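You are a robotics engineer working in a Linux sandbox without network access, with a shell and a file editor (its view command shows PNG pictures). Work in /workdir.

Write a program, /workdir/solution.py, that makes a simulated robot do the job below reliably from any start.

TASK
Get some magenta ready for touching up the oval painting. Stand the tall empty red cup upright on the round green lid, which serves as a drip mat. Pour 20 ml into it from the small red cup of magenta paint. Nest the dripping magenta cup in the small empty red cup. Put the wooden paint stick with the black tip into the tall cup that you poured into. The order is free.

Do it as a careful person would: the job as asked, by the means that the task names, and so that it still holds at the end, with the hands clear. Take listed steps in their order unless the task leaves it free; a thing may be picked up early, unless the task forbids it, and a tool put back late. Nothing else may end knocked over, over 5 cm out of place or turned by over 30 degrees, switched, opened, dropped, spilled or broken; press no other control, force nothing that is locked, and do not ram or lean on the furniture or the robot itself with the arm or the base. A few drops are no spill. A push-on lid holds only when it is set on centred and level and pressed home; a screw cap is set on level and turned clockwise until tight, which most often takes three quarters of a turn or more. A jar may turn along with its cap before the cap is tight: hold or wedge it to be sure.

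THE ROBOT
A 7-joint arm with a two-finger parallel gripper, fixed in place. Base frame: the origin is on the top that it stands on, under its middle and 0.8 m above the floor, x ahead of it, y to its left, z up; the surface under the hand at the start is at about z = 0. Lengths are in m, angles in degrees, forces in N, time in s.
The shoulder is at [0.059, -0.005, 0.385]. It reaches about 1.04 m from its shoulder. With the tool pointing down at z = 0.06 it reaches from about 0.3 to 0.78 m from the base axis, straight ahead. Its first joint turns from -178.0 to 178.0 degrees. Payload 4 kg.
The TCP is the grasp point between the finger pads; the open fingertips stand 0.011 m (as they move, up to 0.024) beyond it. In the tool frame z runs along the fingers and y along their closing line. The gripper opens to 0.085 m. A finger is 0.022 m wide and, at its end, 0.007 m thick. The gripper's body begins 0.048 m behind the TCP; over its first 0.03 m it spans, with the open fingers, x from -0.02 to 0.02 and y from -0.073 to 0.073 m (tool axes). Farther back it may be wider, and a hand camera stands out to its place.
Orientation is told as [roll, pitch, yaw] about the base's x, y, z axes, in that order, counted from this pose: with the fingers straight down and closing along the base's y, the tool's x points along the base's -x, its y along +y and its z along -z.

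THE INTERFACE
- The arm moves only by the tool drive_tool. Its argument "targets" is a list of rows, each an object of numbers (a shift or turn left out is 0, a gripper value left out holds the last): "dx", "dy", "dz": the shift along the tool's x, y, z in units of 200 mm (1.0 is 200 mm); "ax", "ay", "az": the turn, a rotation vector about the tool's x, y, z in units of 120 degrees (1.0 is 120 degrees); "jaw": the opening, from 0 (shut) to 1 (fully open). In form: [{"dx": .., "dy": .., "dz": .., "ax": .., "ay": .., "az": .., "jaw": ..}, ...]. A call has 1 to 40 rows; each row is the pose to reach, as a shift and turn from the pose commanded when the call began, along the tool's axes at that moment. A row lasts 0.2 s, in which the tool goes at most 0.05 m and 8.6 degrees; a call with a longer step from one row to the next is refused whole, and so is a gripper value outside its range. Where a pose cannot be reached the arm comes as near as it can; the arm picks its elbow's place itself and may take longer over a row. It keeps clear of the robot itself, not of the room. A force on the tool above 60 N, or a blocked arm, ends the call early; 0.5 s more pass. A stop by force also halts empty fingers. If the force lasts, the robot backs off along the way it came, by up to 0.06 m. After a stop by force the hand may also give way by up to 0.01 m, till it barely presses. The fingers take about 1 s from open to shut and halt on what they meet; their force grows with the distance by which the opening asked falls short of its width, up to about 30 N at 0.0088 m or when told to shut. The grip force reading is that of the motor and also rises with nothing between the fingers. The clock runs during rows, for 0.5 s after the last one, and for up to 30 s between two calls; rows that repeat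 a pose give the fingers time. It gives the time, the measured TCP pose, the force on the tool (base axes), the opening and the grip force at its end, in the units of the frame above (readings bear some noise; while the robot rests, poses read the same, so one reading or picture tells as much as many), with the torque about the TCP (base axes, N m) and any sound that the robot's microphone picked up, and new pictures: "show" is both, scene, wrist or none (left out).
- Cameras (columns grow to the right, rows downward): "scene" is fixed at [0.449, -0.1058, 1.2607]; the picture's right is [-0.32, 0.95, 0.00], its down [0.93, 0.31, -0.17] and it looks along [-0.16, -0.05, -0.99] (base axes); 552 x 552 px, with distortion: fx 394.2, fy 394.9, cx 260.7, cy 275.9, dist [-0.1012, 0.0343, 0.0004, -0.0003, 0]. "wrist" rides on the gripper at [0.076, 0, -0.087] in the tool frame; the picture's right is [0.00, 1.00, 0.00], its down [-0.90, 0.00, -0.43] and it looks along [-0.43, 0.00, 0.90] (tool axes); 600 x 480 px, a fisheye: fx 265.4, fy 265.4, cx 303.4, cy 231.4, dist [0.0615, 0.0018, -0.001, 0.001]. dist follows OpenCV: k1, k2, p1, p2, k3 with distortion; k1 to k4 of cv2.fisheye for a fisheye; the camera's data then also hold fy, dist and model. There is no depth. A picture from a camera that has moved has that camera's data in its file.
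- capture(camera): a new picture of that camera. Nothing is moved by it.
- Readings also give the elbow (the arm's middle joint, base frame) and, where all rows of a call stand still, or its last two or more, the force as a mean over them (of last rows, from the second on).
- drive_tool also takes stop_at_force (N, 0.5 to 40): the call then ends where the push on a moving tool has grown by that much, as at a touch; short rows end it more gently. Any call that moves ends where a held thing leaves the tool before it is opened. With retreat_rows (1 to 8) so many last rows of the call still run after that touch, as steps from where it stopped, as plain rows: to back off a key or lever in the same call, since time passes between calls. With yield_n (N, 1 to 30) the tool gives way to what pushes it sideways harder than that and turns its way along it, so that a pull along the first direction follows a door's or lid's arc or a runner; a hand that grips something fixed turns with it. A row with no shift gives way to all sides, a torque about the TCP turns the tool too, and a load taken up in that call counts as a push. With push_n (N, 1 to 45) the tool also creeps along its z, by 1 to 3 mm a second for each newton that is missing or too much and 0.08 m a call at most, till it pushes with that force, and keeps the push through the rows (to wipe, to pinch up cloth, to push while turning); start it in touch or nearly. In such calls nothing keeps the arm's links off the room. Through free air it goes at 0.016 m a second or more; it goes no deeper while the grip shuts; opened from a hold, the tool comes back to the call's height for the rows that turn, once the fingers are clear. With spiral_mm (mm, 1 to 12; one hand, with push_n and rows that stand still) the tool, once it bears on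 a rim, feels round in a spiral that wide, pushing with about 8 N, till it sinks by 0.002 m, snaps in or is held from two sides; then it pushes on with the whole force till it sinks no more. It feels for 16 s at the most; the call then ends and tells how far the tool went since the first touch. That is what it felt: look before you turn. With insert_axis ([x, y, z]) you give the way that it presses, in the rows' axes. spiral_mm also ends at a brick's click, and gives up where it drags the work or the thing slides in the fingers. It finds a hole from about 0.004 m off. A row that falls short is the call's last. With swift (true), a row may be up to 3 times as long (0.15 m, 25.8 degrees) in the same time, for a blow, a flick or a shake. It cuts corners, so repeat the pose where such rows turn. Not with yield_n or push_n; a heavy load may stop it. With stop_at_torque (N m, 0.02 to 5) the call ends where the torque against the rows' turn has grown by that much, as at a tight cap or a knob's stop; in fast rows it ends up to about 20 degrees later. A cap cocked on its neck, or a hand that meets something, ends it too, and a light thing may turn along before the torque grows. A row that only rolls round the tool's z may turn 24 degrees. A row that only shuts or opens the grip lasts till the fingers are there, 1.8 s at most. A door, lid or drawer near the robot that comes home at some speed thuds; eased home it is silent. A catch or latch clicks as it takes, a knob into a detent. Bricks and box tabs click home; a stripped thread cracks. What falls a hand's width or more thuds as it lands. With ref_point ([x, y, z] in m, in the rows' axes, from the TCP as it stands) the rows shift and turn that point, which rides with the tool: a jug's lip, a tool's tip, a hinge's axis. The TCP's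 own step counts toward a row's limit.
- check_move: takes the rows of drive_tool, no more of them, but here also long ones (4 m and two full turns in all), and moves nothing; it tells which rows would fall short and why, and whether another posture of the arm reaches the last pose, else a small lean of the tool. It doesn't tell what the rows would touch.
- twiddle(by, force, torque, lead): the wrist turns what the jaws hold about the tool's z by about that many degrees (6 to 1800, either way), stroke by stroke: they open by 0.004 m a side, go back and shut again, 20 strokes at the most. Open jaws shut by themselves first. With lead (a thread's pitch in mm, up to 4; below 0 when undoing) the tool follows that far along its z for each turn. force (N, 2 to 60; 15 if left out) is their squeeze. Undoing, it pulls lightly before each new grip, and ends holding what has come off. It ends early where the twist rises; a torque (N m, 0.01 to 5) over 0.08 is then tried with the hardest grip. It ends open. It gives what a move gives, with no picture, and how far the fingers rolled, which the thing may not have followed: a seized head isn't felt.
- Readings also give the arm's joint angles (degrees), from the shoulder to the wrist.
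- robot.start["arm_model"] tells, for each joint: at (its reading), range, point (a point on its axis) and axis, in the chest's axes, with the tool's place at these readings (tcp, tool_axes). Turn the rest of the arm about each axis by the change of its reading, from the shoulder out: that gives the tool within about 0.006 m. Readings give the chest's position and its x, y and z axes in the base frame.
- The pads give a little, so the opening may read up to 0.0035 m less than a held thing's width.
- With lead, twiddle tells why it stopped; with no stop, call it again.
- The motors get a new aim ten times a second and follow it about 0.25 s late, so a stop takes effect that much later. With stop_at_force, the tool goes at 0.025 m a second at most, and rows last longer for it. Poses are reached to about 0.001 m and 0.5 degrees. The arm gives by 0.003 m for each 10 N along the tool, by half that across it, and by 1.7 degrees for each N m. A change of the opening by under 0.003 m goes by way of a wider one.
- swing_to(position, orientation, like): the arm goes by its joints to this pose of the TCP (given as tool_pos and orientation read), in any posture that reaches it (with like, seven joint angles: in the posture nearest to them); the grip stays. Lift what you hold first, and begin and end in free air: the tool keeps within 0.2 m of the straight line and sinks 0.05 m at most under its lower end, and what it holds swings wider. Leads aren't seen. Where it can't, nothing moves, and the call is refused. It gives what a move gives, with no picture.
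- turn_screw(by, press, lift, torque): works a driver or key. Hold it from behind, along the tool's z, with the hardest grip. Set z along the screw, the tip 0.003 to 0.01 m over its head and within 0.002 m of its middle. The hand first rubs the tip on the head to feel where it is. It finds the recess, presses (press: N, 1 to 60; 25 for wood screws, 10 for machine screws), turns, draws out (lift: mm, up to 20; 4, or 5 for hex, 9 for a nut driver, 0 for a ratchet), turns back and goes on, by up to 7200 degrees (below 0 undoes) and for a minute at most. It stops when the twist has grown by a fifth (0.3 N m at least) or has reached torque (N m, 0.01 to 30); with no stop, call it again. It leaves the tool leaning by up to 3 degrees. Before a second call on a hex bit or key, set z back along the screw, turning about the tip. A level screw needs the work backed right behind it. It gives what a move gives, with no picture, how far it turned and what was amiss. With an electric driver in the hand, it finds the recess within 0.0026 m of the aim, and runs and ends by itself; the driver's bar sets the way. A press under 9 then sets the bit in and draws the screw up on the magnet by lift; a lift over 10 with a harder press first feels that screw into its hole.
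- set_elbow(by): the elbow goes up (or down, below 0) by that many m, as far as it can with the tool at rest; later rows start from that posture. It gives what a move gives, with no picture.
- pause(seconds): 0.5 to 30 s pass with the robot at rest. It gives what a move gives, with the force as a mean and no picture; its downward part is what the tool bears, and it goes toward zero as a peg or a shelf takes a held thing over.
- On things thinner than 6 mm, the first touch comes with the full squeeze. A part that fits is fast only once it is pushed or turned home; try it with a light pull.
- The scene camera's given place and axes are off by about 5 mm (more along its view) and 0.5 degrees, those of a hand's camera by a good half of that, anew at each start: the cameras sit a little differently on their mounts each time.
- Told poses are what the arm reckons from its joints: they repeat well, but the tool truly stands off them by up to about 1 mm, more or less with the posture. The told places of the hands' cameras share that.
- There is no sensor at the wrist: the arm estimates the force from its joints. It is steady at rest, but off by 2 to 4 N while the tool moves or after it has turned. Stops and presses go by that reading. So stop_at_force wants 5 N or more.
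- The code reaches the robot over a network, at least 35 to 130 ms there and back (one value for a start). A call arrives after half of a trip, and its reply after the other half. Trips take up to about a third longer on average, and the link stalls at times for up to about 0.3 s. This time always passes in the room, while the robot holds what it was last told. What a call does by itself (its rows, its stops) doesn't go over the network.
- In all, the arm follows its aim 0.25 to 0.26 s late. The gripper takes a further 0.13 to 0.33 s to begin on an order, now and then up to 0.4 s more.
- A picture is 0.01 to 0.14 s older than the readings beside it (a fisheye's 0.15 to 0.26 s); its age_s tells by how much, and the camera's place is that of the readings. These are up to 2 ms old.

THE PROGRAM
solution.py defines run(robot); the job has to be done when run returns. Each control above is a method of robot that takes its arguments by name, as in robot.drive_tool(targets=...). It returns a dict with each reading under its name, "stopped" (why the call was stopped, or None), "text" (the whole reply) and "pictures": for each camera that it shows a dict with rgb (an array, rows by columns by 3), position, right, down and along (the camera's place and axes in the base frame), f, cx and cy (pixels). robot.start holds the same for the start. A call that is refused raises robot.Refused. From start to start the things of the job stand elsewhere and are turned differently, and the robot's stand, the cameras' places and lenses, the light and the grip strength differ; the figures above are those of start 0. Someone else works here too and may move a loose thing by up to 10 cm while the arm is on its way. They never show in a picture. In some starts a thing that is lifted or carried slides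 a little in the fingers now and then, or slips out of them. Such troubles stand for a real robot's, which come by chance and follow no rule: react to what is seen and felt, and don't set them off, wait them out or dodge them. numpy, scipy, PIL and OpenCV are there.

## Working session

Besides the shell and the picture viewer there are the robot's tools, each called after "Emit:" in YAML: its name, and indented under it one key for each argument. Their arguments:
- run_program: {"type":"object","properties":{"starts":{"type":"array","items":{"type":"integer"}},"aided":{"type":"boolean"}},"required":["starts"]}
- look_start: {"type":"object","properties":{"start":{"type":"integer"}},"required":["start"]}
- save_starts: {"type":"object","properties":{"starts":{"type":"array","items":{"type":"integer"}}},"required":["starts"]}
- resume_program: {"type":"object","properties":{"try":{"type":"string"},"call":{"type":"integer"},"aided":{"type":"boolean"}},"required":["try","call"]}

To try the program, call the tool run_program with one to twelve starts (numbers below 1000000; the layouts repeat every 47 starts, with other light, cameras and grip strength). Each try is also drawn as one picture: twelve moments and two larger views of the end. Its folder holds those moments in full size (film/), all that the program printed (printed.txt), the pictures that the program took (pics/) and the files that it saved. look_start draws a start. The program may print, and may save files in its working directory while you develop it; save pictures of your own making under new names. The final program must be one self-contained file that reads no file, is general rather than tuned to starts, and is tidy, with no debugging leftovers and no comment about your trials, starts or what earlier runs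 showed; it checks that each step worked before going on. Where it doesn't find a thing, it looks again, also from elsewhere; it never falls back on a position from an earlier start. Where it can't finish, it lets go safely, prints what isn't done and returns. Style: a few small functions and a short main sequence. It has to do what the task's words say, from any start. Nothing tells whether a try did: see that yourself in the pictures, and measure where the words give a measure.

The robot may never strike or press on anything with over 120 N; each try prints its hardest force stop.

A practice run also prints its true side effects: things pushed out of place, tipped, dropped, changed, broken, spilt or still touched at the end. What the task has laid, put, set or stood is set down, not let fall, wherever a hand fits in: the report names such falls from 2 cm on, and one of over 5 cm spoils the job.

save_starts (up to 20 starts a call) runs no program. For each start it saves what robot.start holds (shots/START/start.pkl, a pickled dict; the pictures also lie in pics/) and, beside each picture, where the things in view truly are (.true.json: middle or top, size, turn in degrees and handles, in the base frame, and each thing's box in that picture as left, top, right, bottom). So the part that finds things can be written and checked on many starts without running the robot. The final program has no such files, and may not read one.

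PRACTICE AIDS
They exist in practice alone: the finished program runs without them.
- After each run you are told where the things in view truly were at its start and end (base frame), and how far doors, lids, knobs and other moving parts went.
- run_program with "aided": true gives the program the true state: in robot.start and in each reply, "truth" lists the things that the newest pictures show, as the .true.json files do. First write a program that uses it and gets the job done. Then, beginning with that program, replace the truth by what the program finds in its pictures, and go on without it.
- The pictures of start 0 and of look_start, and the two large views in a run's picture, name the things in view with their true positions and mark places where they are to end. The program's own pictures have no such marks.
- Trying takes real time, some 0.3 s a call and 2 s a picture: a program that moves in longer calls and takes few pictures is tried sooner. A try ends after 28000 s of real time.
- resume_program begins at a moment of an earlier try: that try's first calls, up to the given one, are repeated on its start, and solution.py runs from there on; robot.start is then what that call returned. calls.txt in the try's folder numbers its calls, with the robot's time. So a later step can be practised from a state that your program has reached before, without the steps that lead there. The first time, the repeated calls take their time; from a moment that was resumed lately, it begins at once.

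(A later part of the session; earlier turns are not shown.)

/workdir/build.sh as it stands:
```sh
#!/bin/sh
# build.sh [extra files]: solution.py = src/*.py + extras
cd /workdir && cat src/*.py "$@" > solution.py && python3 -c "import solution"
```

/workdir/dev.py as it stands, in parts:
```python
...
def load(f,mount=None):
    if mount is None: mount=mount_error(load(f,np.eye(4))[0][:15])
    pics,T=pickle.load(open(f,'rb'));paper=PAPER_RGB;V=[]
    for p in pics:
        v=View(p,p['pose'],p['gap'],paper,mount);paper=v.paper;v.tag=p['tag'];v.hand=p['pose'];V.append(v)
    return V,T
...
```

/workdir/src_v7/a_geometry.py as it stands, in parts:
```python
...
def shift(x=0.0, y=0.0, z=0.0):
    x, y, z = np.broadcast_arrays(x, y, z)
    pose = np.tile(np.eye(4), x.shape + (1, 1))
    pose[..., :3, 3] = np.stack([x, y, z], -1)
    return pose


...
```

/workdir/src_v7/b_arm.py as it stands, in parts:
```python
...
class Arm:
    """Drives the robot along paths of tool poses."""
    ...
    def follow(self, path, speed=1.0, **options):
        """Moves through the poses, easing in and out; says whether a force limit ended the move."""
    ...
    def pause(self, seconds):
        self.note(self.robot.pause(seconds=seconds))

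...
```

Emit:
run_program:
  starts: [517,518,519,520,521,522,523,524,525,526,527,528]
  aided: false

```text
start 517: the program ran to its end; ended at 519 s after 276 calls; force stops 0; side effects: cup mix tipped; picture: runs/055_start517/film.png
truly, at the start (base frame, m): mixing cup middle [0.023, -0.502, 0.043], turned -131.0 degrees; tub lid middle [0.727, 0.05, 0.005], turned -38.0 degrees; cup of magenta paint middle [0.465, -0.162, 0.024], turned -16.0 degrees; spare paint cup middle [0.305, -0.07, 0.024], turned 144.0 degrees; paint stick middle [0.457, -0.056, 0.001], turned 56.0 degrees; oval painting middle [0.682, -0.273, 0.063], turned 165.0 degrees; cup of black paint middle [0.305, -0.185, 0.043], turned 180.0 degrees
truly, at the end (base frame, m): mixing cup middle [0.714, 0.037, 0.04], turned 97.0 degrees; tub lid middle [0.712, 0.043, 0.005], turned -35.0 degrees; cup of magenta paint middle [0.47, -0.161, 0.024], turned -40.0 degrees; spare paint cup middle [0.305, -0.07, 0.024], turned 144.0 degrees; paint stick middle [0.457, -0.056, 0.001], turned 56.0 degrees; cup of black paint middle [0.305, -0.185, 0.043], turned 180.0 degrees; oval painting middle [0.682, -0.273, 0.063], turned 165.0 degrees; cup of purple paint middle [0.32, -0.295, 0.024], turned 111.0 degrees; cup of yellow paint middle [0.325, -0.385, 0.024], turned 110.0 degrees
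truly, parts that move: medium pump slides from 0 (shut) to 13 (open) mm: -0 at the start, -0 to -0 on the way, -0 at the end; dial turns from 0 (shut) to 355 (open) degrees: 0 at the start, 0 to 0 on the way, 0 at the end; kitchen scale tare button slides from 0 (shut) to 2 (open) mm: -0 at the start, -0 to -0 on the way, -0 at the end; small spray bottle trigger turns from 0 (shut) to 20 (open) degrees: -0 at the start, -0 to -0 on the way, -0 at the end
stand_tall_cup: the tall cup is not to be seen
pour_paint: the tall cup is not to be seen
pour_paint: the tall cup is not to be seen
pour_paint: the tall cup is not to be seen
pour_paint: the tall cup is not to be seen
pour_paint: the tall cup is not to be seen
Not done: pour_paint, nest_cups, add_stick

start 518: the program ran to its end; ended at 326 s after 173 calls; force stops 0; side effects: none; picture: runs/055_start518/film.png
truly, at the start (base frame, m): mixing cup middle [0.696, -0.027, 0.043], turned -73.0 degrees; tub lid middle [0.241, -0.409, 0.005], turned -96.0 degrees; cup of magenta paint middle [0.622, -0.107, 0.024], turned 157.0 degrees; spare paint cup middle [0.477, -0.188, 0.024], turned 93.0 degrees; paint stick middle [0.362, -0.484, 0.001], turned -32.0 degrees; cup of black paint middle [0.552, -0.361, 0.043], turned -45.0 degrees; cup of purple paint middle [0.619, -0.272, 0.024], turned -114.0 degrees; oval painting middle [0.347, -0.032, 0.063], turned -60.0 degrees; cup of yellow paint middle [0.679, -0.205, 0.024], turned -115.0 degrees; yoghurt pot middle [0.558, 0.039, 0.03], turned 98.0 degrees
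truly, at the end (base frame, m): mixing cup middle [0.243, -0.411, 0.053], turned -134.0 degrees; tub lid middle [0.241, -0.409, 0.005], turned -96.0 degrees; cup of magenta paint middle [0.494, -0.204, 0.053], turned 95.0 degrees; spare paint cup middle [0.494, -0.204, 0.024], turned 94.0 degrees; paint stick middle [0.26, -0.402, 0.078], turned 118.0 degrees; yoghurt pot middle [0.308, -0.085, 0.03], turned -145.0 degrees
truly, parts that move: blower switch slides from 0 (shut) to 9 (open) mm: 0 at the start, 0 to 0 on the way, 0 at the end; spinner platter turns from 0 (shut) to 360 (open) degrees: 0 at the start, 0 to 0 on the way, 0 at the end; spinner knob turns from 0 (shut) to 90 (open) degrees: 0 at the start, 0 to 0 on the way, 0 at the end; kitchen scale tare button slides from 0 (shut) to 2 (open) mm: -0 at the start, -0 to -0 on the way, -0 at the end; dial turns from 0 (shut) to 355 (open) degrees: 0 at the start, 0 to 0 on the way, 0 at the end

start 519: the program ran to its end; ended at 297 s after 158 calls; force stops 0; side effects: none; picture: runs/055_start519/film.png
truly, at the start (base frame, m): mixing cup middle [0.813, 0.483, 0.043], turned 112.0 degrees; tub lid middle [0.41, -0.026, 0.005], turned -126.0 degrees; cup of magenta paint middle [0.578, 0.319, 0.024], turned 159.0 degrees; spare paint cup middle [0.525, 0.123, 0.024], turned 55.0 degrees; paint stick middle [0.754, 0.083, 0.001], turned 99.0 degrees
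truly, at the end (base frame, m): mixing cup middle [0.412, -0.024, 0.053], turned 31.0 degrees; tub lid middle [0.41, -0.026, 0.005], turned -126.0 degrees; cup of magenta paint middle [0.526, 0.123, 0.053], turned 176.0 degrees; spare paint cup middle [0.526, 0.123, 0.024], turned 55.0 degrees; paint stick middle [0.424, -0.01, 0.078], turned 140.0 degrees; yoghurt pot middle [0.327, 0.207, 0.03], turned -100.0 degrees
truly, parts that move: blower switch slides from 0 (shut) to 9 (open) mm: 0 at the start, 0 to 0 on the way, 0 at the end; medium pump slides from 0 (shut) to 13 (open) mm: -0 at the start, -0 to -0 on the way, -0 at the end; small spray bottle trigger turns from 0 (shut) to 20 (open) degrees: -0 at the start, -0 to -0 on the way, -0 at the end; kitchen scale tare button slides from 0 (shut) to 2 (open) mm: -0 at the start, -0 to -0 on the way, -0 at the end; dial turns from 0 (shut) to 355 (open) degrees: 0 at the start, 0 to 0 on the way, 0 at the end

start 520: the program ran to its end; ended at 304 s after 163 calls; force stops 0; side effects: none; picture: runs/055_start520/film.png
truly, at the start (base frame, m): mixing cup middle [0.826, -0.184, 0.043], turned -114.0 degrees; tub lid middle [0.25, -0.368, 0.005], turned -147.0 degrees; cup of magenta paint middle [0.573, 0.016, 0.024], turned 69.0 degrees; spare paint cup middle [0.458, -0.384, 0.024], turned 163.0 degrees; paint stick middle [0.32, -0.309, 0.001], turned -123.0 degrees; cup of black paint middle [0.516, -0.254, 0.043], turned -45.0 degrees; cup of purple paint middle [0.583, -0.166, 0.024], turned -114.0 degrees; cup of yellow paint middle [0.644, -0.099, 0.024], turned -115.0 degrees; oval painting middle [0.311, 0.074, 0.063], turned -60.0 degrees; kitchen scale middle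 [0.679, -0.339, 0.009], turned -45.0 degrees
truly, at the end (base frame, m): mixing cup middle [0.247, -0.375, 0.053], turned 136.0 degrees; tub lid middle [0.25, -0.368, 0.005], turned -147.0 degrees; cup of magenta paint middle [0.459, -0.385, 0.053], turned 69.0 degrees; spare paint cup middle [0.459, -0.385, 0.024], turned 163.0 degrees; paint stick middle [0.229, -0.379, 0.078], turned -78.0 degrees
truly, parts that move: blower switch slides from 0 (shut) to 9 (open) mm: 0 at the start, 0 to 0 on the way, 0 at the end; kitchen scale tare button slides from 0 (shut) to 2 (open) mm: -0 at the start, -0 to -0 on the way, -0 at the end; medium pump slides from 0 (shut) to 13 (open) mm: -0 at the start, -0 to -0 on the way, -0 at the end; small spray bottle trigger turns from 0 (shut) to 20 (open) degrees: -0 at the start, -0 to -0 on the way, -0 at the end; dial turns from 0 (shut) to 355 (open) degrees: 0 at the start, 0 to 0 on the way, 0 at the end

start 521: the program ran to its end; ended at 340 s after 189 calls; force stops 0; side effects: none; picture: runs/055_start521/film.png
truly, at the start (base frame, m): mixing cup middle [0.863, -0.278, 0.043], turned 64.0 degrees; tub lid middle [0.32, -0.348, 0.005], turned -160.0 degrees; cup of magenta paint middle [0.586, -0.133, 0.024], turned -19.0 degrees; spare paint cup middle [0.528, -0.384, 0.024], turned -144.0 degrees; paint stick middle [0.524, -0.471, 0.001], turned -142.0 degrees; oval painting middle [0.382, 0.003, 0.063], turned -60.0 degrees; yoghurt pot middle [0.594, 0.075, 0.03], turned 98.0 degrees; cup of yellow paint middle [0.714, -0.169, 0.024], turned -115.0 degrees; cup of purple paint middle [0.654, -0.237, 0.024], turned -114.0 degrees; yoghurt pot middle [0.562, 0.204, 0.03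], turned 161.0 degrees; cup of black paint middle [0.587, -0.325, 0.043], turned -45.0 degrees
truly, at the end (base frame, m): mixing cup middle [0.317, -0.351, 0.053], turned 54.0 degrees; tub lid middle [0.32, -0.348, 0.005], turned -160.0 degrees; cup of magenta paint middle [0.525, -0.383, 0.053], turned -1.0 degrees; spare paint cup middle [0.525, -0.383, 0.024], turned -141.0 degrees; paint stick middle [0.302, -0.362, 0.078], turned -53.0 degrees; yoghurt pot middle [0.343, -0.049, 0.03], turned -145.0 degrees
truly, parts that move: blower switch slides from 0 (shut) to 9 (open) mm: 0 at the start, 0 to 0 on the way, 0 at the end; spinner platter turns from 0 (shut) to 360 (open) degrees: 0 at the start, 0 to 0 on the way, 0 at the end; spinner knob turns from 0 (shut) to 90 (open) degrees: 0 at the start, 0 to 0 on the way, 0 at the end; medium pump slides from 0 (shut) to 13 (open) mm: -0 at the start, -0 to -0 on the way, -0 at the end; small spray bottle trigger turns from 0 (shut) to 20 (open) degrees: -0 at the start, -0 to -0 on the way, -0 at the end; kitchen scale tare button slides from 0 (shut) to 2 (open) mm: -0 at the start, -0 to -0 on the way, -0 at the end; dial turns from 0 (shut) to 355 (open) degrees: 0 at the start, 0 to 0 on the way, 0 at the end
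nest_cups: the magenta cup does not sink into the empty one

start 522: the program ran to its end; ended at 307 s after 161 calls; force stops 0; side effects: none; picture: runs/055_start522/film.png
truly, at the start (base frame, m): mixing cup middle [0.901, -0.307, 0.043], turned 56.0 degrees; tub lid middle [0.228, -0.218, 0.005], turned -50.0 degrees; cup of magenta paint middle [0.671, -0.056, 0.024], turned -37.0 degrees; spare paint cup middle [0.325, -0.322, 0.024], turned -39.0 degrees; paint stick middle [0.349, -0.473, 0.001], turned 7.0 degrees; yoghurt pot middle [0.558, 0.039, 0.03], turned 98.0 degrees; oval painting middle [0.347, -0.032, 0.063], turned -60.0 degrees; yoghurt pot middle [0.526, 0.168, 0.03], turned 161.0 degrees; jar lid middle [0.672, 0.248, 0.092], turned -53.0 degrees; cup of yellow paint middle [0.679, -0.205, 0.024], turned -115.0 degrees; cup of purple paint middle [0.619, -0.272, 0.024], turned -114.0 degrees; sponge middle [0.787, -0.117, 0.016]; varnish jar middle [0.672, 0.248, 0.048], turned -53.0 degrees; stir stick middle [0.74, 0.14, 0.001], turned -44.0 degrees; stir stick middle [0.769, 0.117, 0.001], turned -50.0 degrees; stir stick middle [0.797, 0.094, 0.001], turned -45.0 degrees
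truly, at the end (base frame, m): mixing cup middle [0.23, -0.22, 0.053], turned 96.0 degrees; tub lid middle [0.228, -0.218, 0.005], turned -50.0 degrees; cup of magenta paint middle [0.326, -0.323, 0.053], turned -37.0 degrees; spare paint cup middle [0.326, -0.323, 0.024], turned -39.0 degrees; paint stick middle [0.249, -0.218, 0.078], turned 96.0 degrees; yoghurt pot middle [0.308, -0.085, 0.03], turned -145.0 degrees; oval painting middle [0.347, -0.032, 0.063], turned -60.0 degrees
truly, parts that move: blower switch slides from 0 (shut) to 9 (open) mm: 0 at the start, 0 to 0 on the way, 0 at the end; spinner platter turns from 0 (shut) to 360 (open) degrees: 0 at the start, 0 to 0 on the way, 0 at the end; spinner knob turns from 0 (shut) to 90 (open) degrees: 0 at the start, 0 to 0 on the way, 0 at the end; medium pump slides from 0 (shut) to 13 (open) mm: -0 at the start, -0 to -0 on the way, -0 at the end; small spray bottle trigger turns from 0 (shut) to 20 (open) degrees: -0 at the start, -0 to -0 on the way, -0 at the end; kitchen scale tare button slides from 0 (shut) to 2 (open) mm: -0 at the start, -0 to -0 on the way, -0 at the end; dial turns from 0 (shut) to 355 (open) degrees: 0 at the start, 0 to 0 on the way, 0 at the end

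start 523: the program ran to its end; ended at 301 s after 160 calls; force stops 0; side effects: none; picture: runs/055_start523/film.png
truly, at the start (base frame, m): mixing cup middle [0.883, -0.295, 0.043], turned 85.0 degrees; tub lid middle [0.32, -0.392, 0.005], turned 132.0 degrees; cup of magenta paint middle [0.762, 0.043, 0.024], turned -132.0 degrees; spare paint cup middle [0.366, -0.256, 0.024], turned -47.0 degrees; paint stick middle [0.447, -0.549, 0.001], turned 88.0 degrees; cup of black paint middle [0.587, -0.325, 0.043], turned -45.0 degrees
truly, at the end (base frame, m): mixing cup middle [0.32, -0.389, 0.053], turned -27.0 degrees; tub lid middle [0.32, -0.392, 0.005], turned 132.0 degrees; cup of magenta paint middle [0.366, -0.256, 0.053], turned -132.0 degrees; spare paint cup middle [0.366, -0.256, 0.024], turned -47.0 degrees; paint stick middle [0.337, -0.379, 0.078], turned 116.0 degrees; yoghurt pot middle [0.343, -0.049, 0.03], turned -145.0 degrees
truly, parts that move: blower switch slides from 0 (shut) to 9 (open) mm: 0 at the start, 0 to 0 on the way, 0 at the end; spinner platter turns from 0 (shut) to 360 (open) degrees: 0 at the start, 0 to 0 on the way, 0 at the end; spinner knob turns from 0 (shut) to 90 (open) degrees: 0 at the start, 0 to 0 on the way, 0 at the end; medium pump slides from 0 (shut) to 13 (open) mm: -0 at the start, -0 to -0 on the way, -0 at the end; small spray bottle trigger turns from 0 (shut) to 20 (open) degrees: -0 at the start, -0 to -0 on the way, -0 at the end; kitchen scale tare button slides from 0 (shut) to 2 (open) mm: -0 at the start, -0 to -0 on the way, -0 at the end; dial turns from 0 (shut) to 355 (open) degrees: 0 at the start, 0 to 0 on the way, 0 at the end

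start 524: the program ran to its end; ended at 324 s after 182 calls; force stops 0; side effects: none; picture: runs/055_start524/film.png
truly, at the start (base frame, m): mixing cup middle [0.818, -0.173, 0.043], turned -179.0 degrees; tub lid middle [0.409, -0.139, 0.005], turned -43.0 degrees; cup of magenta paint middle [0.609, 0.071, 0.024], turned -172.0 degrees; spare paint cup middle [0.482, -0.379, 0.024], turned 51.0 degrees; paint stick middle [0.24, -0.282, 0.001], turned 20.0 degrees; cup of black paint middle [0.516, -0.254, 0.043], turned -45.0 degrees
truly, at the end (base frame, m): mixing cup middle [0.411, -0.143, 0.053], turned -111.0 degrees; tub lid middle [0.409, -0.139, 0.005], turned -43.0 degrees; cup of magenta paint middle [0.483, -0.38, 0.053], turned -173.0 degrees; spare paint cup middle [0.483, -0.38, 0.024], turned 50.0 degrees; paint stick middle [0.427, -0.134, 0.078], turned 119.0 degrees; oval painting middle [0.311, 0.074, 0.063], turned -60.0 degrees; cup of black paint middle [0.516, -0.254, 0.043], turned -45.0 degrees; cup of purple paint middle [0.583, -0.166, 0.024], turned -114.0 degrees
truly, parts that move: blower switch slides from 0 (shut) to 9 (open) mm: 0 at the start, 0 to 0 on the way, 0 at the end; kitchen scale tare button slides from 0 (shut) to 2 (open) mm: -0 at the start, -0 to -0 on the way, -0 at the end; medium pump slides from 0 (shut) to 13 (open) mm: -0 at the start, -0 to -0 on the way, -0 at the end; small spray bottle trigger turns from 0 (shut) to 20 (open) degrees: -0 at the start, -0 to -0 on the way, -0 at the end; dial turns from 0 (shut) to 355 (open) degrees: 0 at the start, 0 to 0 on the way, 0 at the end
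stand_tall_cup: the tall cup is no longer where it was

start 525: the program ran to its end; ended at 305 s after 160 calls; force stops 0; side effects: none; picture: runs/055_start525/film.png
truly, at the start (base frame, m): mixing cup middle [0.875, -0.219, 0.043], turned 25.0 degrees; tub lid middle [0.219, -0.301, 0.005], turned 21.0 degrees; cup of magenta paint middle [0.547, -0.054, 0.024], turned 126.0 degrees; spare paint cup middle [0.352, -0.203, 0.024], turned -169.0 degrees; paint stick middle [0.456, -0.445, 0.001], turned 45.0 degrees
truly, at the end (base frame, m): mixing cup middle [0.222, -0.302, 0.053], turned -94.0 degrees; tub lid middle [0.219, -0.301, 0.005], turned 21.0 degrees; cup of magenta paint middle [0.352, -0.202, 0.051], turned 146.0 degrees; spare paint cup middle [0.352, -0.202, 0.024], turned -169.0 degrees; paint stick middle [0.214, -0.319, 0.078], turned -25.0 degrees; yoghurt pot middle [0.308, -0.014, 0.03], turned -145.0 degrees
truly, parts that move: blower switch slides from 0 (shut) to 9 (open) mm: 0 at the start, 0 to 0 on the way, 0 at the end; spinner platter turns from 0 (shut) to 360 (open) degrees: 0 at the start, 0 to 0 on the way, 0 at the end; kitchen scale tare button slides from 0 (shut) to 2 (open) mm: -0 at the start, -0 to -0 on the way, -0 at the end; medium pump slides from 0 (shut) to 13 (open) mm: -0 at the start, -0 to -0 on the way, -0 at the end; small spray bottle trigger turns from 0 (shut) to 20 (open) degrees: -0 at the start, -0 to -0 on the way, -0 at the end; dial turns from 0 (shut) to 355 (open) degrees: 0 at the start, 0 to 0 on the way, 0 at the end

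start 526: the program ran to its end; ended at 330 s after 183 calls; force stops 0; side effects: none; picture: runs/055_start526/film.png
truly, at the start (base frame, m): mixing cup middle [0.12, -0.488, 0.043], turned -16.0 degrees; tub lid middle [0.734, 0.009, 0.005], turned -146.0 degrees; cup of magenta paint middle [0.446, -0.406, 0.024], turned -32.0 degrees; spare paint cup middle [0.444, -0.225, 0.024], turned 49.0 degrees; paint stick middle [0.563, -0.004, 0.001], turned 142.0 degrees; yoghurt pot middle [0.672, -0.208, 0.03], turned 80.0 degrees
truly, at the end (base frame, m): mixing cup middle [0.735, 0.009, 0.053], turned 165.0 degrees; tub lid middle [0.734, 0.009, 0.005], turned -146.0 degrees; cup of magenta paint middle [0.445, -0.225, 0.052], turned -54.0 degrees; spare paint cup middle [0.445, -0.225, 0.024], turned 49.0 degrees; paint stick middle [0.751, -0.001, 0.078], turned 58.0 degrees; oval painting middle [0.682, -0.273, 0.063], turned 165.0 degrees; cup of black paint middle [0.305, -0.185, 0.043], turned 180.0 degrees; cup of purple paint middle [0.32, -0.295, 0.024], turned 111.0 degrees; yoghurt pot middle [0.583, -0.473, 0.03], turned -37.0 degrees
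truly, parts that move: medium pump slides from 0 (shut) to 13 (open) mm: -0 at the start, -0 to -0 on the way, -0 at the end; dial turns from 0 (shut) to 355 (open) degrees: 0 at the start, 0 to 0 on the way, 0 at the end; kitchen scale tare button slides from 0 (shut) to 2 (open) mm: -0 at the start, -0 to -0 on the way, -0 at the end; small spray bottle trigger turns from 0 (shut) to 20 (open) degrees: -0 at the start, -0 to -0 on the way, -0 at the end
stand_tall_cup: the tall cup is no longer where it was

start 527: the program ran to its end; ended at 360 s after 180 calls; force stops 0; side effects: none; picture: runs/055_start527/film.png
truly, at the start (base frame, m): mixing cup middle [0.492, 0.034, 0.043], turned -124.0 degrees; tub lid middle [-0.017, 0.751, 0.005], turned -58.0 degrees; cup of magenta paint middle [0.216, 0.458, 0.024], turned -16.0 degrees; spare paint cup middle [0.164, 0.533, 0.024], turned 127.0 degrees; paint stick middle [0.092, 0.434, 0.001], turned -52.0 degrees; cup of black paint middle [0.185, 0.305, 0.043], turned -90.0 degrees; cup of purple paint middle [0.295, 0.32, 0.024], turned -159.0 degrees; cup of yellow paint middle [0.385, 0.325, 0.024], turned -160.0 degrees; oval painting middle [0.273, 0.682, 0.063], turned -105.0 degrees; kitchen scale middle [0.24, 0.13, 0.009], turned -90.0 degrees; yoghurt pot middle [0.472, 0.583, 0.03], turned 53.0 degrees
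truly, at the end (base frame, m): mixing cup middle [-0.016, 0.748, 0.053], turned 47.0 degrees; tub lid middle [-0.017, 0.751, 0.005], turned -58.0 degrees; cup of magenta paint middle [0.142, 0.519, 0.052], turned -45.0 degrees; spare paint cup middle [0.142, 0.519, 0.024], turned 128.0 degrees; paint stick middle [-0.001, 0.758, 0.078], turned 126.0 degrees; oval painting middle [0.273, 0.682, 0.063], turned -105.0 degrees; cup of black paint middle [0.185, 0.305, 0.043], turned -90.0 degrees; yoghurt pot middle [0.472, 0.583, 0.03], turned 53.0 degrees; cup of purple paint middle [0.295, 0.32, 0.024], turned -159.0 degrees
truly, parts that move: medium pump slides from 0 (shut) to 13 (open) mm: -0 at the start, -0 to -0 on the way, -0 at the end; small spray bottle trigger turns from 0 (shut) to 20 (open) degrees: -0 at the start, -0 to -0 on the way, -0 at the end; dial turns from 0 (shut) to 355 (open) degrees: 0 at the start, 0 to 0 on the way, 0 at the end; kitchen scale tare button slides from 0 (shut) to 2 (open) mm: -0 at the start, -0 to -0 on the way, -0 at the end

start 528: the program ran to its end; ended at 359 s after 191 calls; force stops 0; side effects: none; picture: runs/055_start528/film.png
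truly, at the start (base frame, m): mixing cup middle [0.855, -0.254, 0.043], turned -111.0 degrees; tub lid middle [0.271, -0.348, 0.005], turned -105.0 degrees; cup of magenta paint middle [0.687, -0.01, 0.024], turned 33.0 degrees; spare paint cup middle [0.457, -0.172, 0.024], turned -140.0 degrees; paint stick middle [0.344, -0.184, 0.001], turned -153.0 degrees; cup of black paint middle [0.552, -0.29, 0.043], turned -45.0 degrees; cup of purple paint middle [0.619, -0.201, 0.024], turned -114.0 degrees; cup of yellow paint middle [0.679, -0.134, 0.024], turned -115.0 degrees; kitchen scale middle [0.714, -0.374, 0.009], turned -45.0 degrees; oval painting middle [0.347, 0.039, 0.063], turned -60.0 degrees
truly, at the end (base frame, m): mixing cup middle [0.273, -0.35, 0.053], turned 139.0 degrees; tub lid middle [0.271, -0.348, 0.005], turned -105.0 degrees; cup of magenta paint middle [0.457, -0.174, 0.052], turned 115.0 degrees; spare paint cup middle [0.457, -0.174, 0.024], turned -140.0 degrees; paint stick middle [0.292, -0.345, 0.078], turned 102.0 degrees; yoghurt pot middle [0.308, -0.009, 0.03], turned -145.0 degrees
truly, parts that move: blower switch slides from 0 (shut) to 9 (open) mm: 0 at the start, 0 to 0 on the way, 0 at the end; spinner platter turns from 0 (shut) to 360 (open) degrees: 0 at the start, 0 to 0 on the way, 0 at the end; kitchen scale tare button slides from 0 (shut) to 2 (open) mm: -0 at the start, -0 to -0 on the way, -0 at the end; medium pump slides from 0 (shut) to 13 (open) mm: -0 at the start, -0 to -0 on the way, -0 at the end; small spray bottle trigger turns from 0 (shut) to 20 (open) degrees: -0 at the start, -0 to -0 on the way, -0 at the end; dial turns from 0 (shut) to 355 (open) degrees: 0 at the start, 0 to 0 on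 the way, 0 at the end
```

View /workdir/runs/055_start517/film.png

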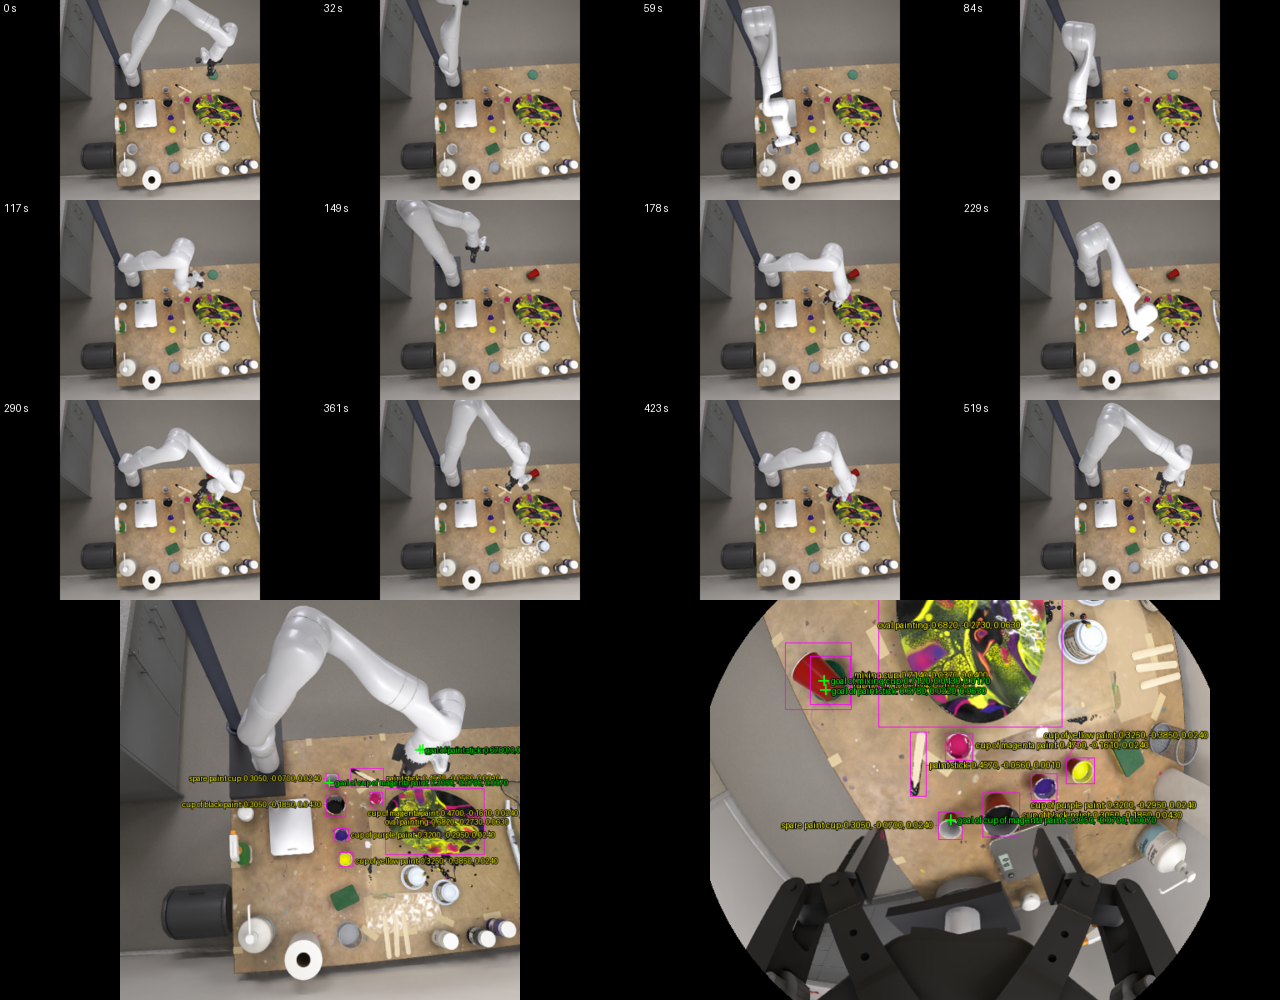

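```bash
cd /workdir; cp solution.py sol_055.py; ls runs/055_start517 runs/055_start517/pics | head -70 | tr '\n' ' '; cut -c1-150 runs/055_start517/calls.txt | sed -n 40,85p
```

```text
runs/055_start517: calls.txt film film.png pics printed.txt solution.py  runs/055_start517/pics: 000_scene.json 000_scene.png 000_wrist.json 000_wrist.png 005_wrist.json 005_wrist.png 009_wrist.json 009_wrist.png 012_wrist.json 012_wrist.png 016_wrist.json 016_wrist.png 019_wrist.json 019_wrist.png 022_wrist.json 022_wrist.png 026_wrist.json 026_wrist.png 030_wrist.json 030_wrist.png 033_wrist.json 033_wrist.png 037_wrist.json 037_wrist.png 042_wrist.json 042_wrist.png 045_wrist.json 045_wrist.png 049_wrist.json 049_wrist.png 052_wrist.json 052_wrist.png 056_wrist.json 056_wrist.png 062_wrist.json 062_wrist.png 065_wrist.json 065_wrist.png 071_wrist.json 071_wrist.png 077_wrist.json 077_wrist.png 087_wrist.json 087_wrist.png 090_wrist.json 090_wrist.png 098_wrist.json 098_wrist.png 102_wrist.json 102_wrist.png 107_wrist.json 107_wrist.png 110_wrist.json 110_wrist.png 116_wrist.json 116_wrist.png 118_wrist.json 118_wrist.png 123_wrist.json 123_wrist.png 125_wrist.json 40 73.5 s capture
41 73.6 s check_move
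42 76.1 s drive_tool
43 76.2 s capture
44 76.4 s check_move
45 78.6 s drive_tool
46 78.8 s capture
47 82.2 s drive_tool
48 83.9 s pause
49 84.3 s check_move
50 88.1 s drive_tool
51 88.3 s capture
52 89.9 s drive_tool
53 90.1 s capture
54 93.1 s drive_tool
55 94.6 s drive_tool
56 96.3 s pause
57 98.9 s drive_tool
58 99.1 s capture
59 100.5 s check_move
60 108.6 s drive_tool
61 116.7 s drive_tool
62 116.9 s capture
63 121.3 s drive_tool
64 124.4 s drive_tool
65 125.6 s drive_tool
66 127.3 s pause
67 129.8 s drive_tool
68 129.9 s check_move
69 133.7 s drive_tool
70 133.9 s capture
71 134.1 s check_move
72 136.5 s drive_tool
73 136.7 s capture
74 138.4 s drive_tool
75 139.9 s drive_tool
76 141.6 s pause
77 145.4 s swing_to
78 145.6 s check_move
79 148.6 s drive_tool
80 148.8 s capture
81 149.0 s check_move
82 151.9 s drive_tool
83 152.0 s capture
84 155.7 s swing_to
85 155.8 s check_move
```

```bash
cd /workdir; python3 - <<'EOF'
import cv2,numpy as np,json
d='runs/055_start517/pics/'
ims=[cv2.imread(d+'%03d_wrist.png'%i) for i in (49,52,56,62,65,71)]
for i in (49,52,56,62,65,71,77): 
    j=json.load(open(d+'%03d_wrist.json'%i)); print(i,j['position'])
cv2.imwrite('v/m.jpg',np.vstack([np.hstack(ims[:3]),np.hstack(ims[3:])]))
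EOF
ls runs/055_start517/film
```

```text
49 [0.1491, -0.4366, 0.3908]
52 [-0.0906, -0.417, 0.3922]
56 [0.0246, -0.4957, 0.3933]
62 [0.0722, -0.4623, 0.2141]
65 [0.0577, -0.4729, 0.1926]
71 [0.0359, -0.4898, 0.2371]
77 [0.5447, -0.0536, 0.2581]
00_0s.png
01_32s.png
02_59s.png
03_84s.png
04_117s.png
05_149s.png
06_178s.png
07_229s.png
08_290s.png
09_361s.png
10_423s.png
11_519s.png
```

View /workdir/v/m.jpg

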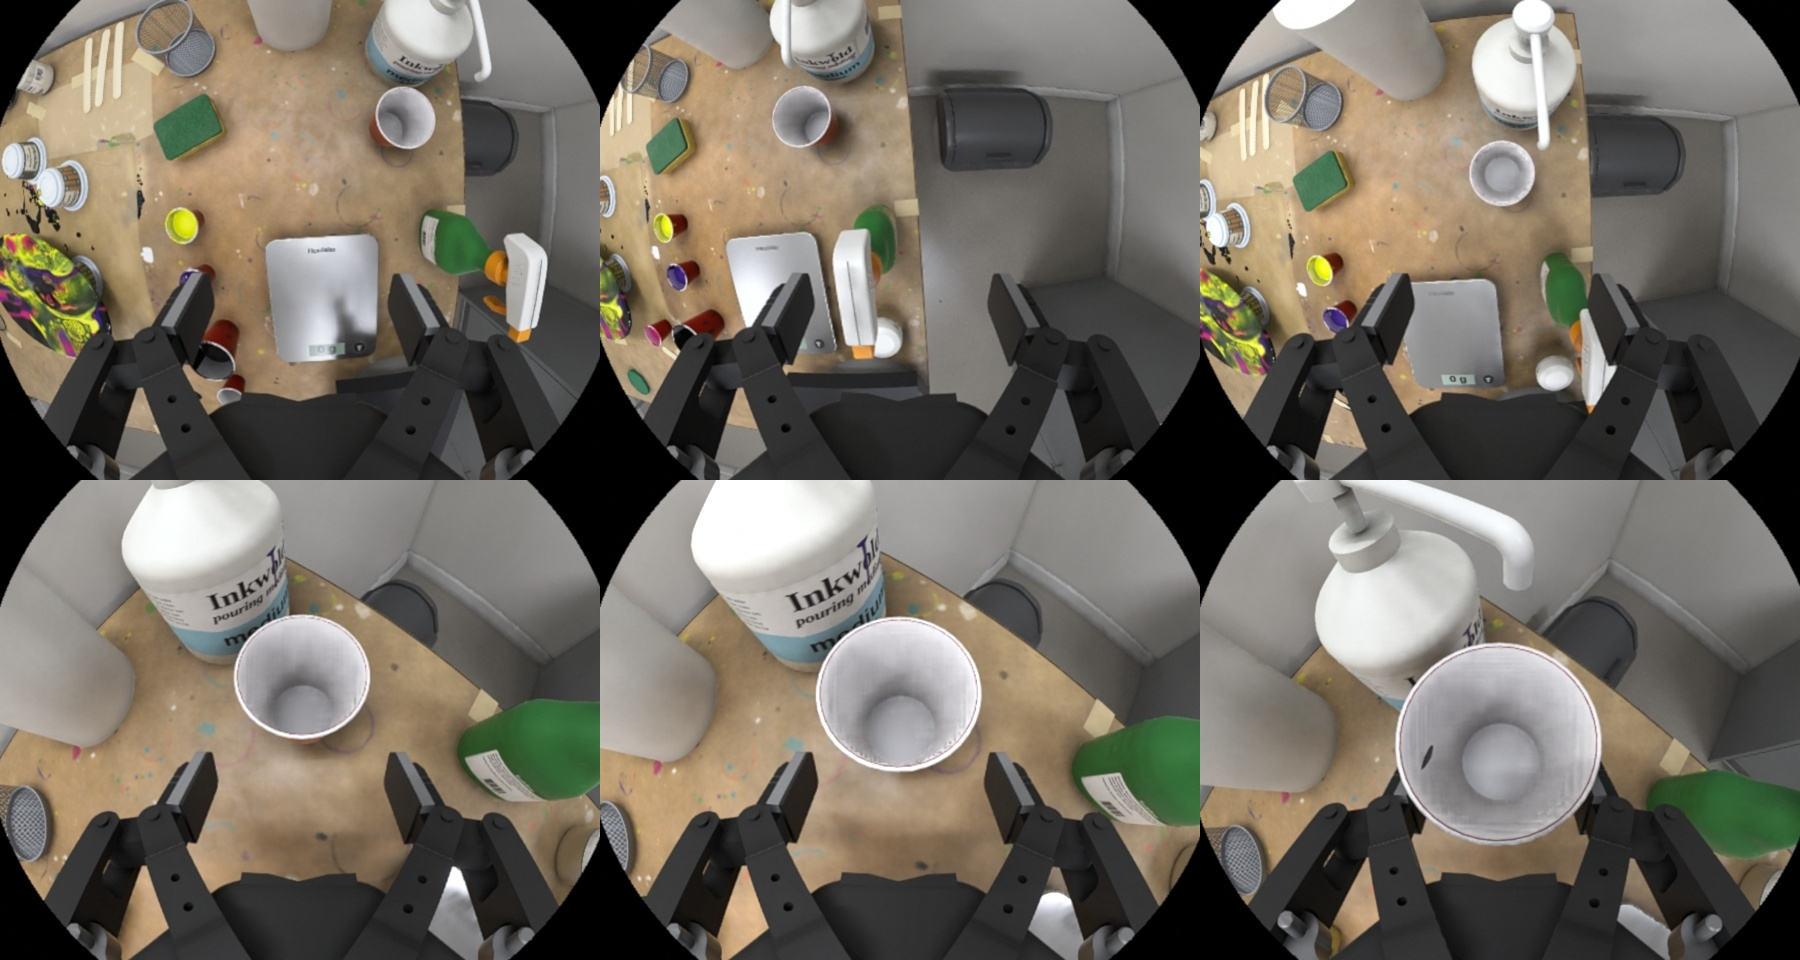

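```bash
cd /workdir; python3 - <<'EOF'
import cv2,numpy as np,json
d='runs/055_start517/pics/'
ims=[cv2.imread(d+'%03d_wrist.png'%i) for i in (71,77,87,90)]
cv2.imwrite('v/m.jpg',np.vstack([np.hstack(ims[:2]),np.hstack(ims[2:])]))
EOF
cat dev.py | head -50
```

```text
import pickle,glob,time,sys,os
src=''.join(open(f).read() for f in sorted(glob.glob('/workdir/src/*.py')))
exec(compile(src,'src','exec'))
np.set_printoptions(precision=3,suppress=True,linewidth=200)
def load(f,mount=None):
    if mount is None: mount=mount_error(load(f,np.eye(4))[0][:15])
    pics,T=pickle.load(open(f,'rb'));paper=PAPER_RGB;V=[]
    for p in pics:
        v=View(p,p['pose'],p['gap'],paper,mount);paper=v.paper;v.tag=p['tag'];v.hand=p['pose'];V.append(v)
    return V,T
def paint(v):
    im=np.zeros(v.classes.shape+(3,),np.uint8);im[v.classes&SEEN>0]=(0,0,160)
    for b,c in((TABLE,(150,110,60)),(WOOD,(255,220,120)),(RED,(255,0,0)),(MAGENTA,(255,0,255)),(GREEN,(0,200,0)),(BLACK,(40,40,40)),(PALE,(220,220,220))): im[v.classes&b>0]=c
    return cv2.resize(im,v.rgb.shape[1::-1],interpolation=cv2.INTER_AREA)
def tile(ims,cols,f='/workdir/v/m.jpg',s=1):
    ims=[np.clip(i,0,255).astype(np.uint8) for i in ims];ims+=[ims[0]*0]*(-len(ims)%cols)
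    M=np.vstack([np.hstack(ims[k:k+cols]) for k in range(0,len(ims),cols)])
    cv2.imwrite(f,cv2.resize(M,None,fx=s,fy=s,interpolation=cv2.INTER_AREA if s<1 else cv2.INTER_CUBIC)[...,::-1],[1,92])
NAMES = {TALL: 'mixing cup', SPARE: 'spare paint cup', PAINT: 'cup of magenta paint', LID: 'tub lid', STICK: 'paint stick', PAINTING: 'oval painting'}
_c={}
def shots(run,s):
    k=(run,s)
    if k not in _c: _c[k]=pickle.load(open(f'/workdir/runs/{run:03d}_start{s}/pics.pkl','rb'))[0]
    return _c[k]
def view(run,s,i):
    S=shots(run,s);p=S[i];v=View(p,p['pose'],p['gap'],PAPER_RGB,S[-1]['mount']);v.p=p;v.hand=p['pose'];return v
def tpose(v,th):
    t=v.p['truth'][NAMES[th]]
    if th is STICK: return shift(*t['centre'][:2])@yaw(t['yaw']+90)@shift(-(STICK_TIP+STICK_END)/2)
    return shift(*t['centre'][:2],0 if th is PAINTING else round(t['centre'][2]-th.height/2,3))@yaw(t['yaw'])
def crop(v,pt,r=60,z=3,cl=True):
    u,w=np.clip(v.pixels(np.array(pt)).astype(int),r,[600-r,480-r]);a=v.rgb[w-r:w+r,u-r:u+r]
    o=[cv2.resize(a,None,fx=z,fy=z,interpolation=cv2.INTER_CUBIC)]
    if cl: o.append(cv2.resize(paint(v)[w-r:w+r,u-r:u+r],None,fx=z,fy=z,interpolation=cv2.INTER_NEAREST))
    return o
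```

View /workdir/v/m.jpg

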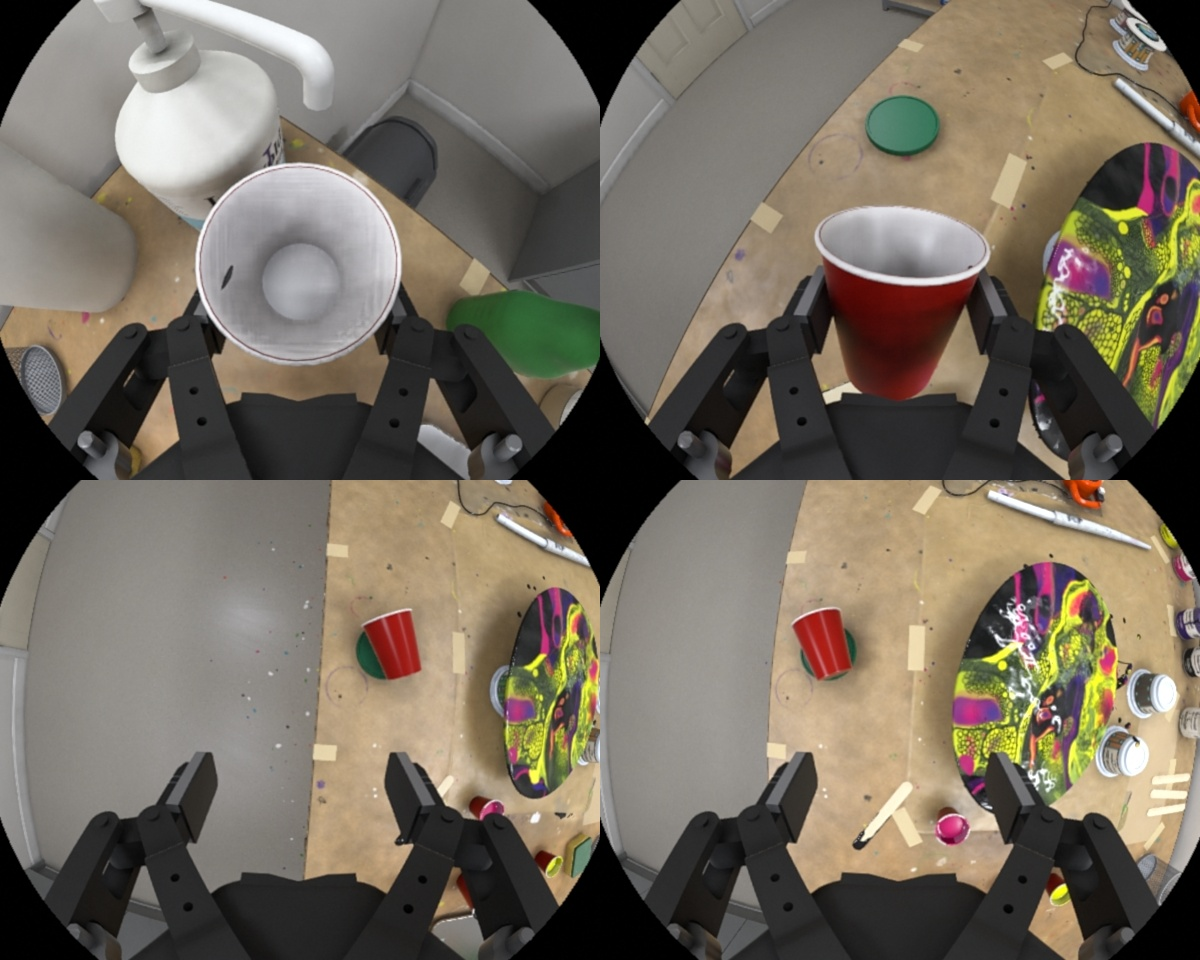

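```bash
cd /workdir; cat > solution.py <<'EOF'
def run(robot):
    r = robot.capture(camera="wrist")
    print(r["tool_pos"], r["orientation"], r["finger_gap"], [t for t in r["truth"] if t["name"] in ("mixing cup",)])
    r = robot.capture(camera="scene")
    print([(t['name'], t['centre'], t.get('size'), t.get('tilt')) for t in r["truth"] if t['centre'][0] < 0.4])
EOF
```

```text
(no output)
```

Emit:
resume_program:
  try: "055_start517"
  call: 60
  aided: true

```text
start 517: the program crashed; ended at 109 s after 1 calls; force stops 0; side effects: cup mix tipped; cup mix is still touched; picture: runs/056_start517/film.png
truly, at the start (base frame, m): mixing cup middle [0.023, -0.502, 0.043], turned -131.0 degrees; tub lid middle [0.727, 0.05, 0.005], turned -38.0 degrees; cup of magenta paint middle [0.465, -0.162, 0.024], turned -16.0 degrees; spare paint cup middle [0.305, -0.07, 0.024], turned 144.0 degrees; paint stick middle [0.457, -0.056, 0.001], turned 56.0 degrees; oval painting middle [0.682, -0.273, 0.063], turned 165.0 degrees; cup of black paint middle [0.305, -0.185, 0.043], turned 180.0 degrees
truly, at the end (base frame, m): mixing cup middle [0.374, -0.376, 0.358], turned -56.0 degrees; tub lid middle [0.727, 0.05, 0.005], turned -38.0 degrees; cup of magenta paint middle [0.465, -0.162, 0.024], turned -16.0 degrees; spare paint cup middle [0.305, -0.07, 0.024], turned 144.0 degrees; paint stick middle [0.457, -0.056, 0.001], turned 56.0 degrees; cup of yellow paint middle [0.325, -0.385, 0.024], turned 110.0 degrees; cup of purple paint middle [0.32, -0.295, 0.024], turned 111.0 degrees; sponge middle [0.31, -0.524, 0.016]; cup of black paint middle [0.305, -0.185, 0.043], turned 180.0 degrees; yoghurt pot middle [0.583, -0.473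, 0.03], turned -37.0 degrees; stick pot middle [0.31, -0.65, 0.049], turned 180.0 degrees
truly, parts that move: medium pump slides from 0 (shut) to 13 (open) mm: -0 at the start, -0 to -0 on the way, -0 at the end; dial turns from 0 (shut) to 355 (open) degrees: 0 at the start, 0 to 0 on the way, 0 at the end; kitchen scale tare button slides from 0 (shut) to 2 (open) mm: -0 at the start, -0 to -0 on the way, -0 at the end
Traceback (most recent call last):
  File "solution.py", line 3, in run
    print(r["tool_pos"], r["orientation"], r["finger_gap"], [t for t in r["truth"] if t["name"] in ("mixing cup",)])
          ~^^^^^^^^^^^^
KeyError: 'tool_pos'
```

```bash
cd /workdir; cat > x.py <<'EOF'


def run(robot):
    arm = Arm(robot) if "tool_pos" in robot.start else None
    if arm is None:
        arm = Arm.__new__(Arm); arm.robot = robot; arm.pause(0.5)
    print(arm.reply["tool_pos"], arm.reply["orientation"])
    for i in range(8):
        arm.follow([shift(z=0.02) @ arm.pose], 0.3)
        r = robot.capture(camera="wrist")
        print(arm.reply["tool_pos"], [(t['centre'], t['tilt']) for t in r["truth"] if t["name"] == "mixing cup"])
    print([(t['name'], t['centre'], t.get('size')) for t in r["truth"] if t['centre'][0] < 0.2])
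EOF
./build.sh x.py
```

```text
(no output)
```

Emit:
resume_program:
  try: "055_start517"
  call: 57
  aided: true

```text
start 517: the program ran to its end; ended at 112 s after 16 calls; force stops 0; side effects: cup mix tipped; cup mix is still touched; picture: runs/057_start517/film.png
truly, at the start (base frame, m): mixing cup middle [0.023, -0.502, 0.043], turned -131.0 degrees; tub lid middle [0.727, 0.05, 0.005], turned -38.0 degrees; cup of magenta paint middle [0.465, -0.162, 0.024], turned -16.0 degrees; spare paint cup middle [0.305, -0.07, 0.024], turned 144.0 degrees; paint stick middle [0.457, -0.056, 0.001], turned 56.0 degrees; oval painting middle [0.682, -0.273, 0.063], turned 165.0 degrees; cup of black paint middle [0.305, -0.185, 0.043], turned 180.0 degrees
truly, at the end (base frame, m): mixing cup middle [0.038, -0.491, 0.262], turned -139.0 degrees; tub lid middle [0.727, 0.05, 0.005], turned -38.0 degrees; cup of magenta paint middle [0.465, -0.162, 0.024], turned -16.0 degrees; paint stick middle [0.457, -0.056, 0.001], turned 56.0 degrees; medium pump middle [-0.011, -0.6, 0.196], slid to -0.0 (shut 0.0, open 0.013); small spray bottle trigger middle [-0.05, -0.299, 0.18], turned to -0.0 degrees (shut 0.0, open 20.0); medium jug middle [-0.01, -0.62, 0.082], turned -180.0 degrees; small spray bottle middle [-0.05, -0.33, 0.112], turned -90.0 degrees; kitchen roll middle [0.15, -0.685, 0.115], turned 180.0 degrees; kitchen scale middle [0.13, -0.24, 0.009], turned 180.0 degrees; sponge middle [0.31, -0.524, 0.016]; dial middle [-0.04, -0.18, 0.048], turned to 0.0 degrees (shut 0.0, open 355.0); stick pot middle [0.31, -0.65, 0.049], turned 180.0 degrees; cup of yellow paint middle [0.325, -0.385, 0.024], turned 110.0 degrees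; kitchen timer middle [-0.04, -0.18, 0.017], turned -170.0 degrees; kitchen scale tare button middle [0.075, -0.154, 0.019], slid to -0.0 (shut 0.0, open 0.002)
truly, parts that move: medium pump slides from 0 (shut) to 13 (open) mm: -0 at the start, -0 to -0 on the way, -0 at the end; dial turns from 0 (shut) to 355 (open) degrees: 0 at the start, 0 to 0 on the way, 0 at the end; kitchen scale tare button slides from 0 (shut) to 2 (open) mm: -0 at the start, -0 to -0 on the way, -0 at the end; small spray bottle trigger turns from 0 (shut) to 20 (open) degrees: -0 at the start, -0 to -0 on the way, -0 at the end
[0.0351, -0.4905, 0.1222] [-0.2, 41.8, 40.0]
[0.0351, -0.4903, 0.1419] [([0.022, -0.501, 0.125], 0)]
[0.0354, -0.4904, 0.1619] [([0.025, -0.499, 0.143], 7)]
[0.0353, -0.4902, 0.1823] [([0.033, -0.494, 0.162], 34)]
[0.0355, -0.49, 0.202] [([0.039, -0.49, 0.184], 53)]
[0.0353, -0.4901, 0.2225] [([0.038, -0.491, 0.203], 49)]
[0.0357, -0.4906, 0.2421] [([0.038, -0.491, 0.222], 49)]
[0.0358, -0.49, 0.2623] [([0.038, -0.491, 0.242], 49)]
[0.0354, -0.4904, 0.282] [([0.038, -0.491, 0.262], 49)]
[('mixing cup', [0.038, -0.491, 0.262], [0.072, 0.068, 0.085]), ('medium pump', [-0.011, -0.6, 0.196], None), ('small spray bottle trigger', [-0.05, -0.299, 0.18], None), ('medium jug', [-0.01, -0.62, 0.082], [0.112, 0.112, 0.164]), ('small spray bottle', [-0.05, -0.33, 0.112], [0.099, 0.052, 0.225]), ('kitchen roll', [0.15, -0.685, 0.115], [0.112, 0.112, 0.23]), ('kitchen scale', [0.13, -0.24, 0.009], [0.17, 0.22, 0.018]), ('dial', [-0.04, -0.18, 0.048], None), ('kitchen timer', [-0.04, -0.18, 0.017], [0.062, 0.062, 0.034])]
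```

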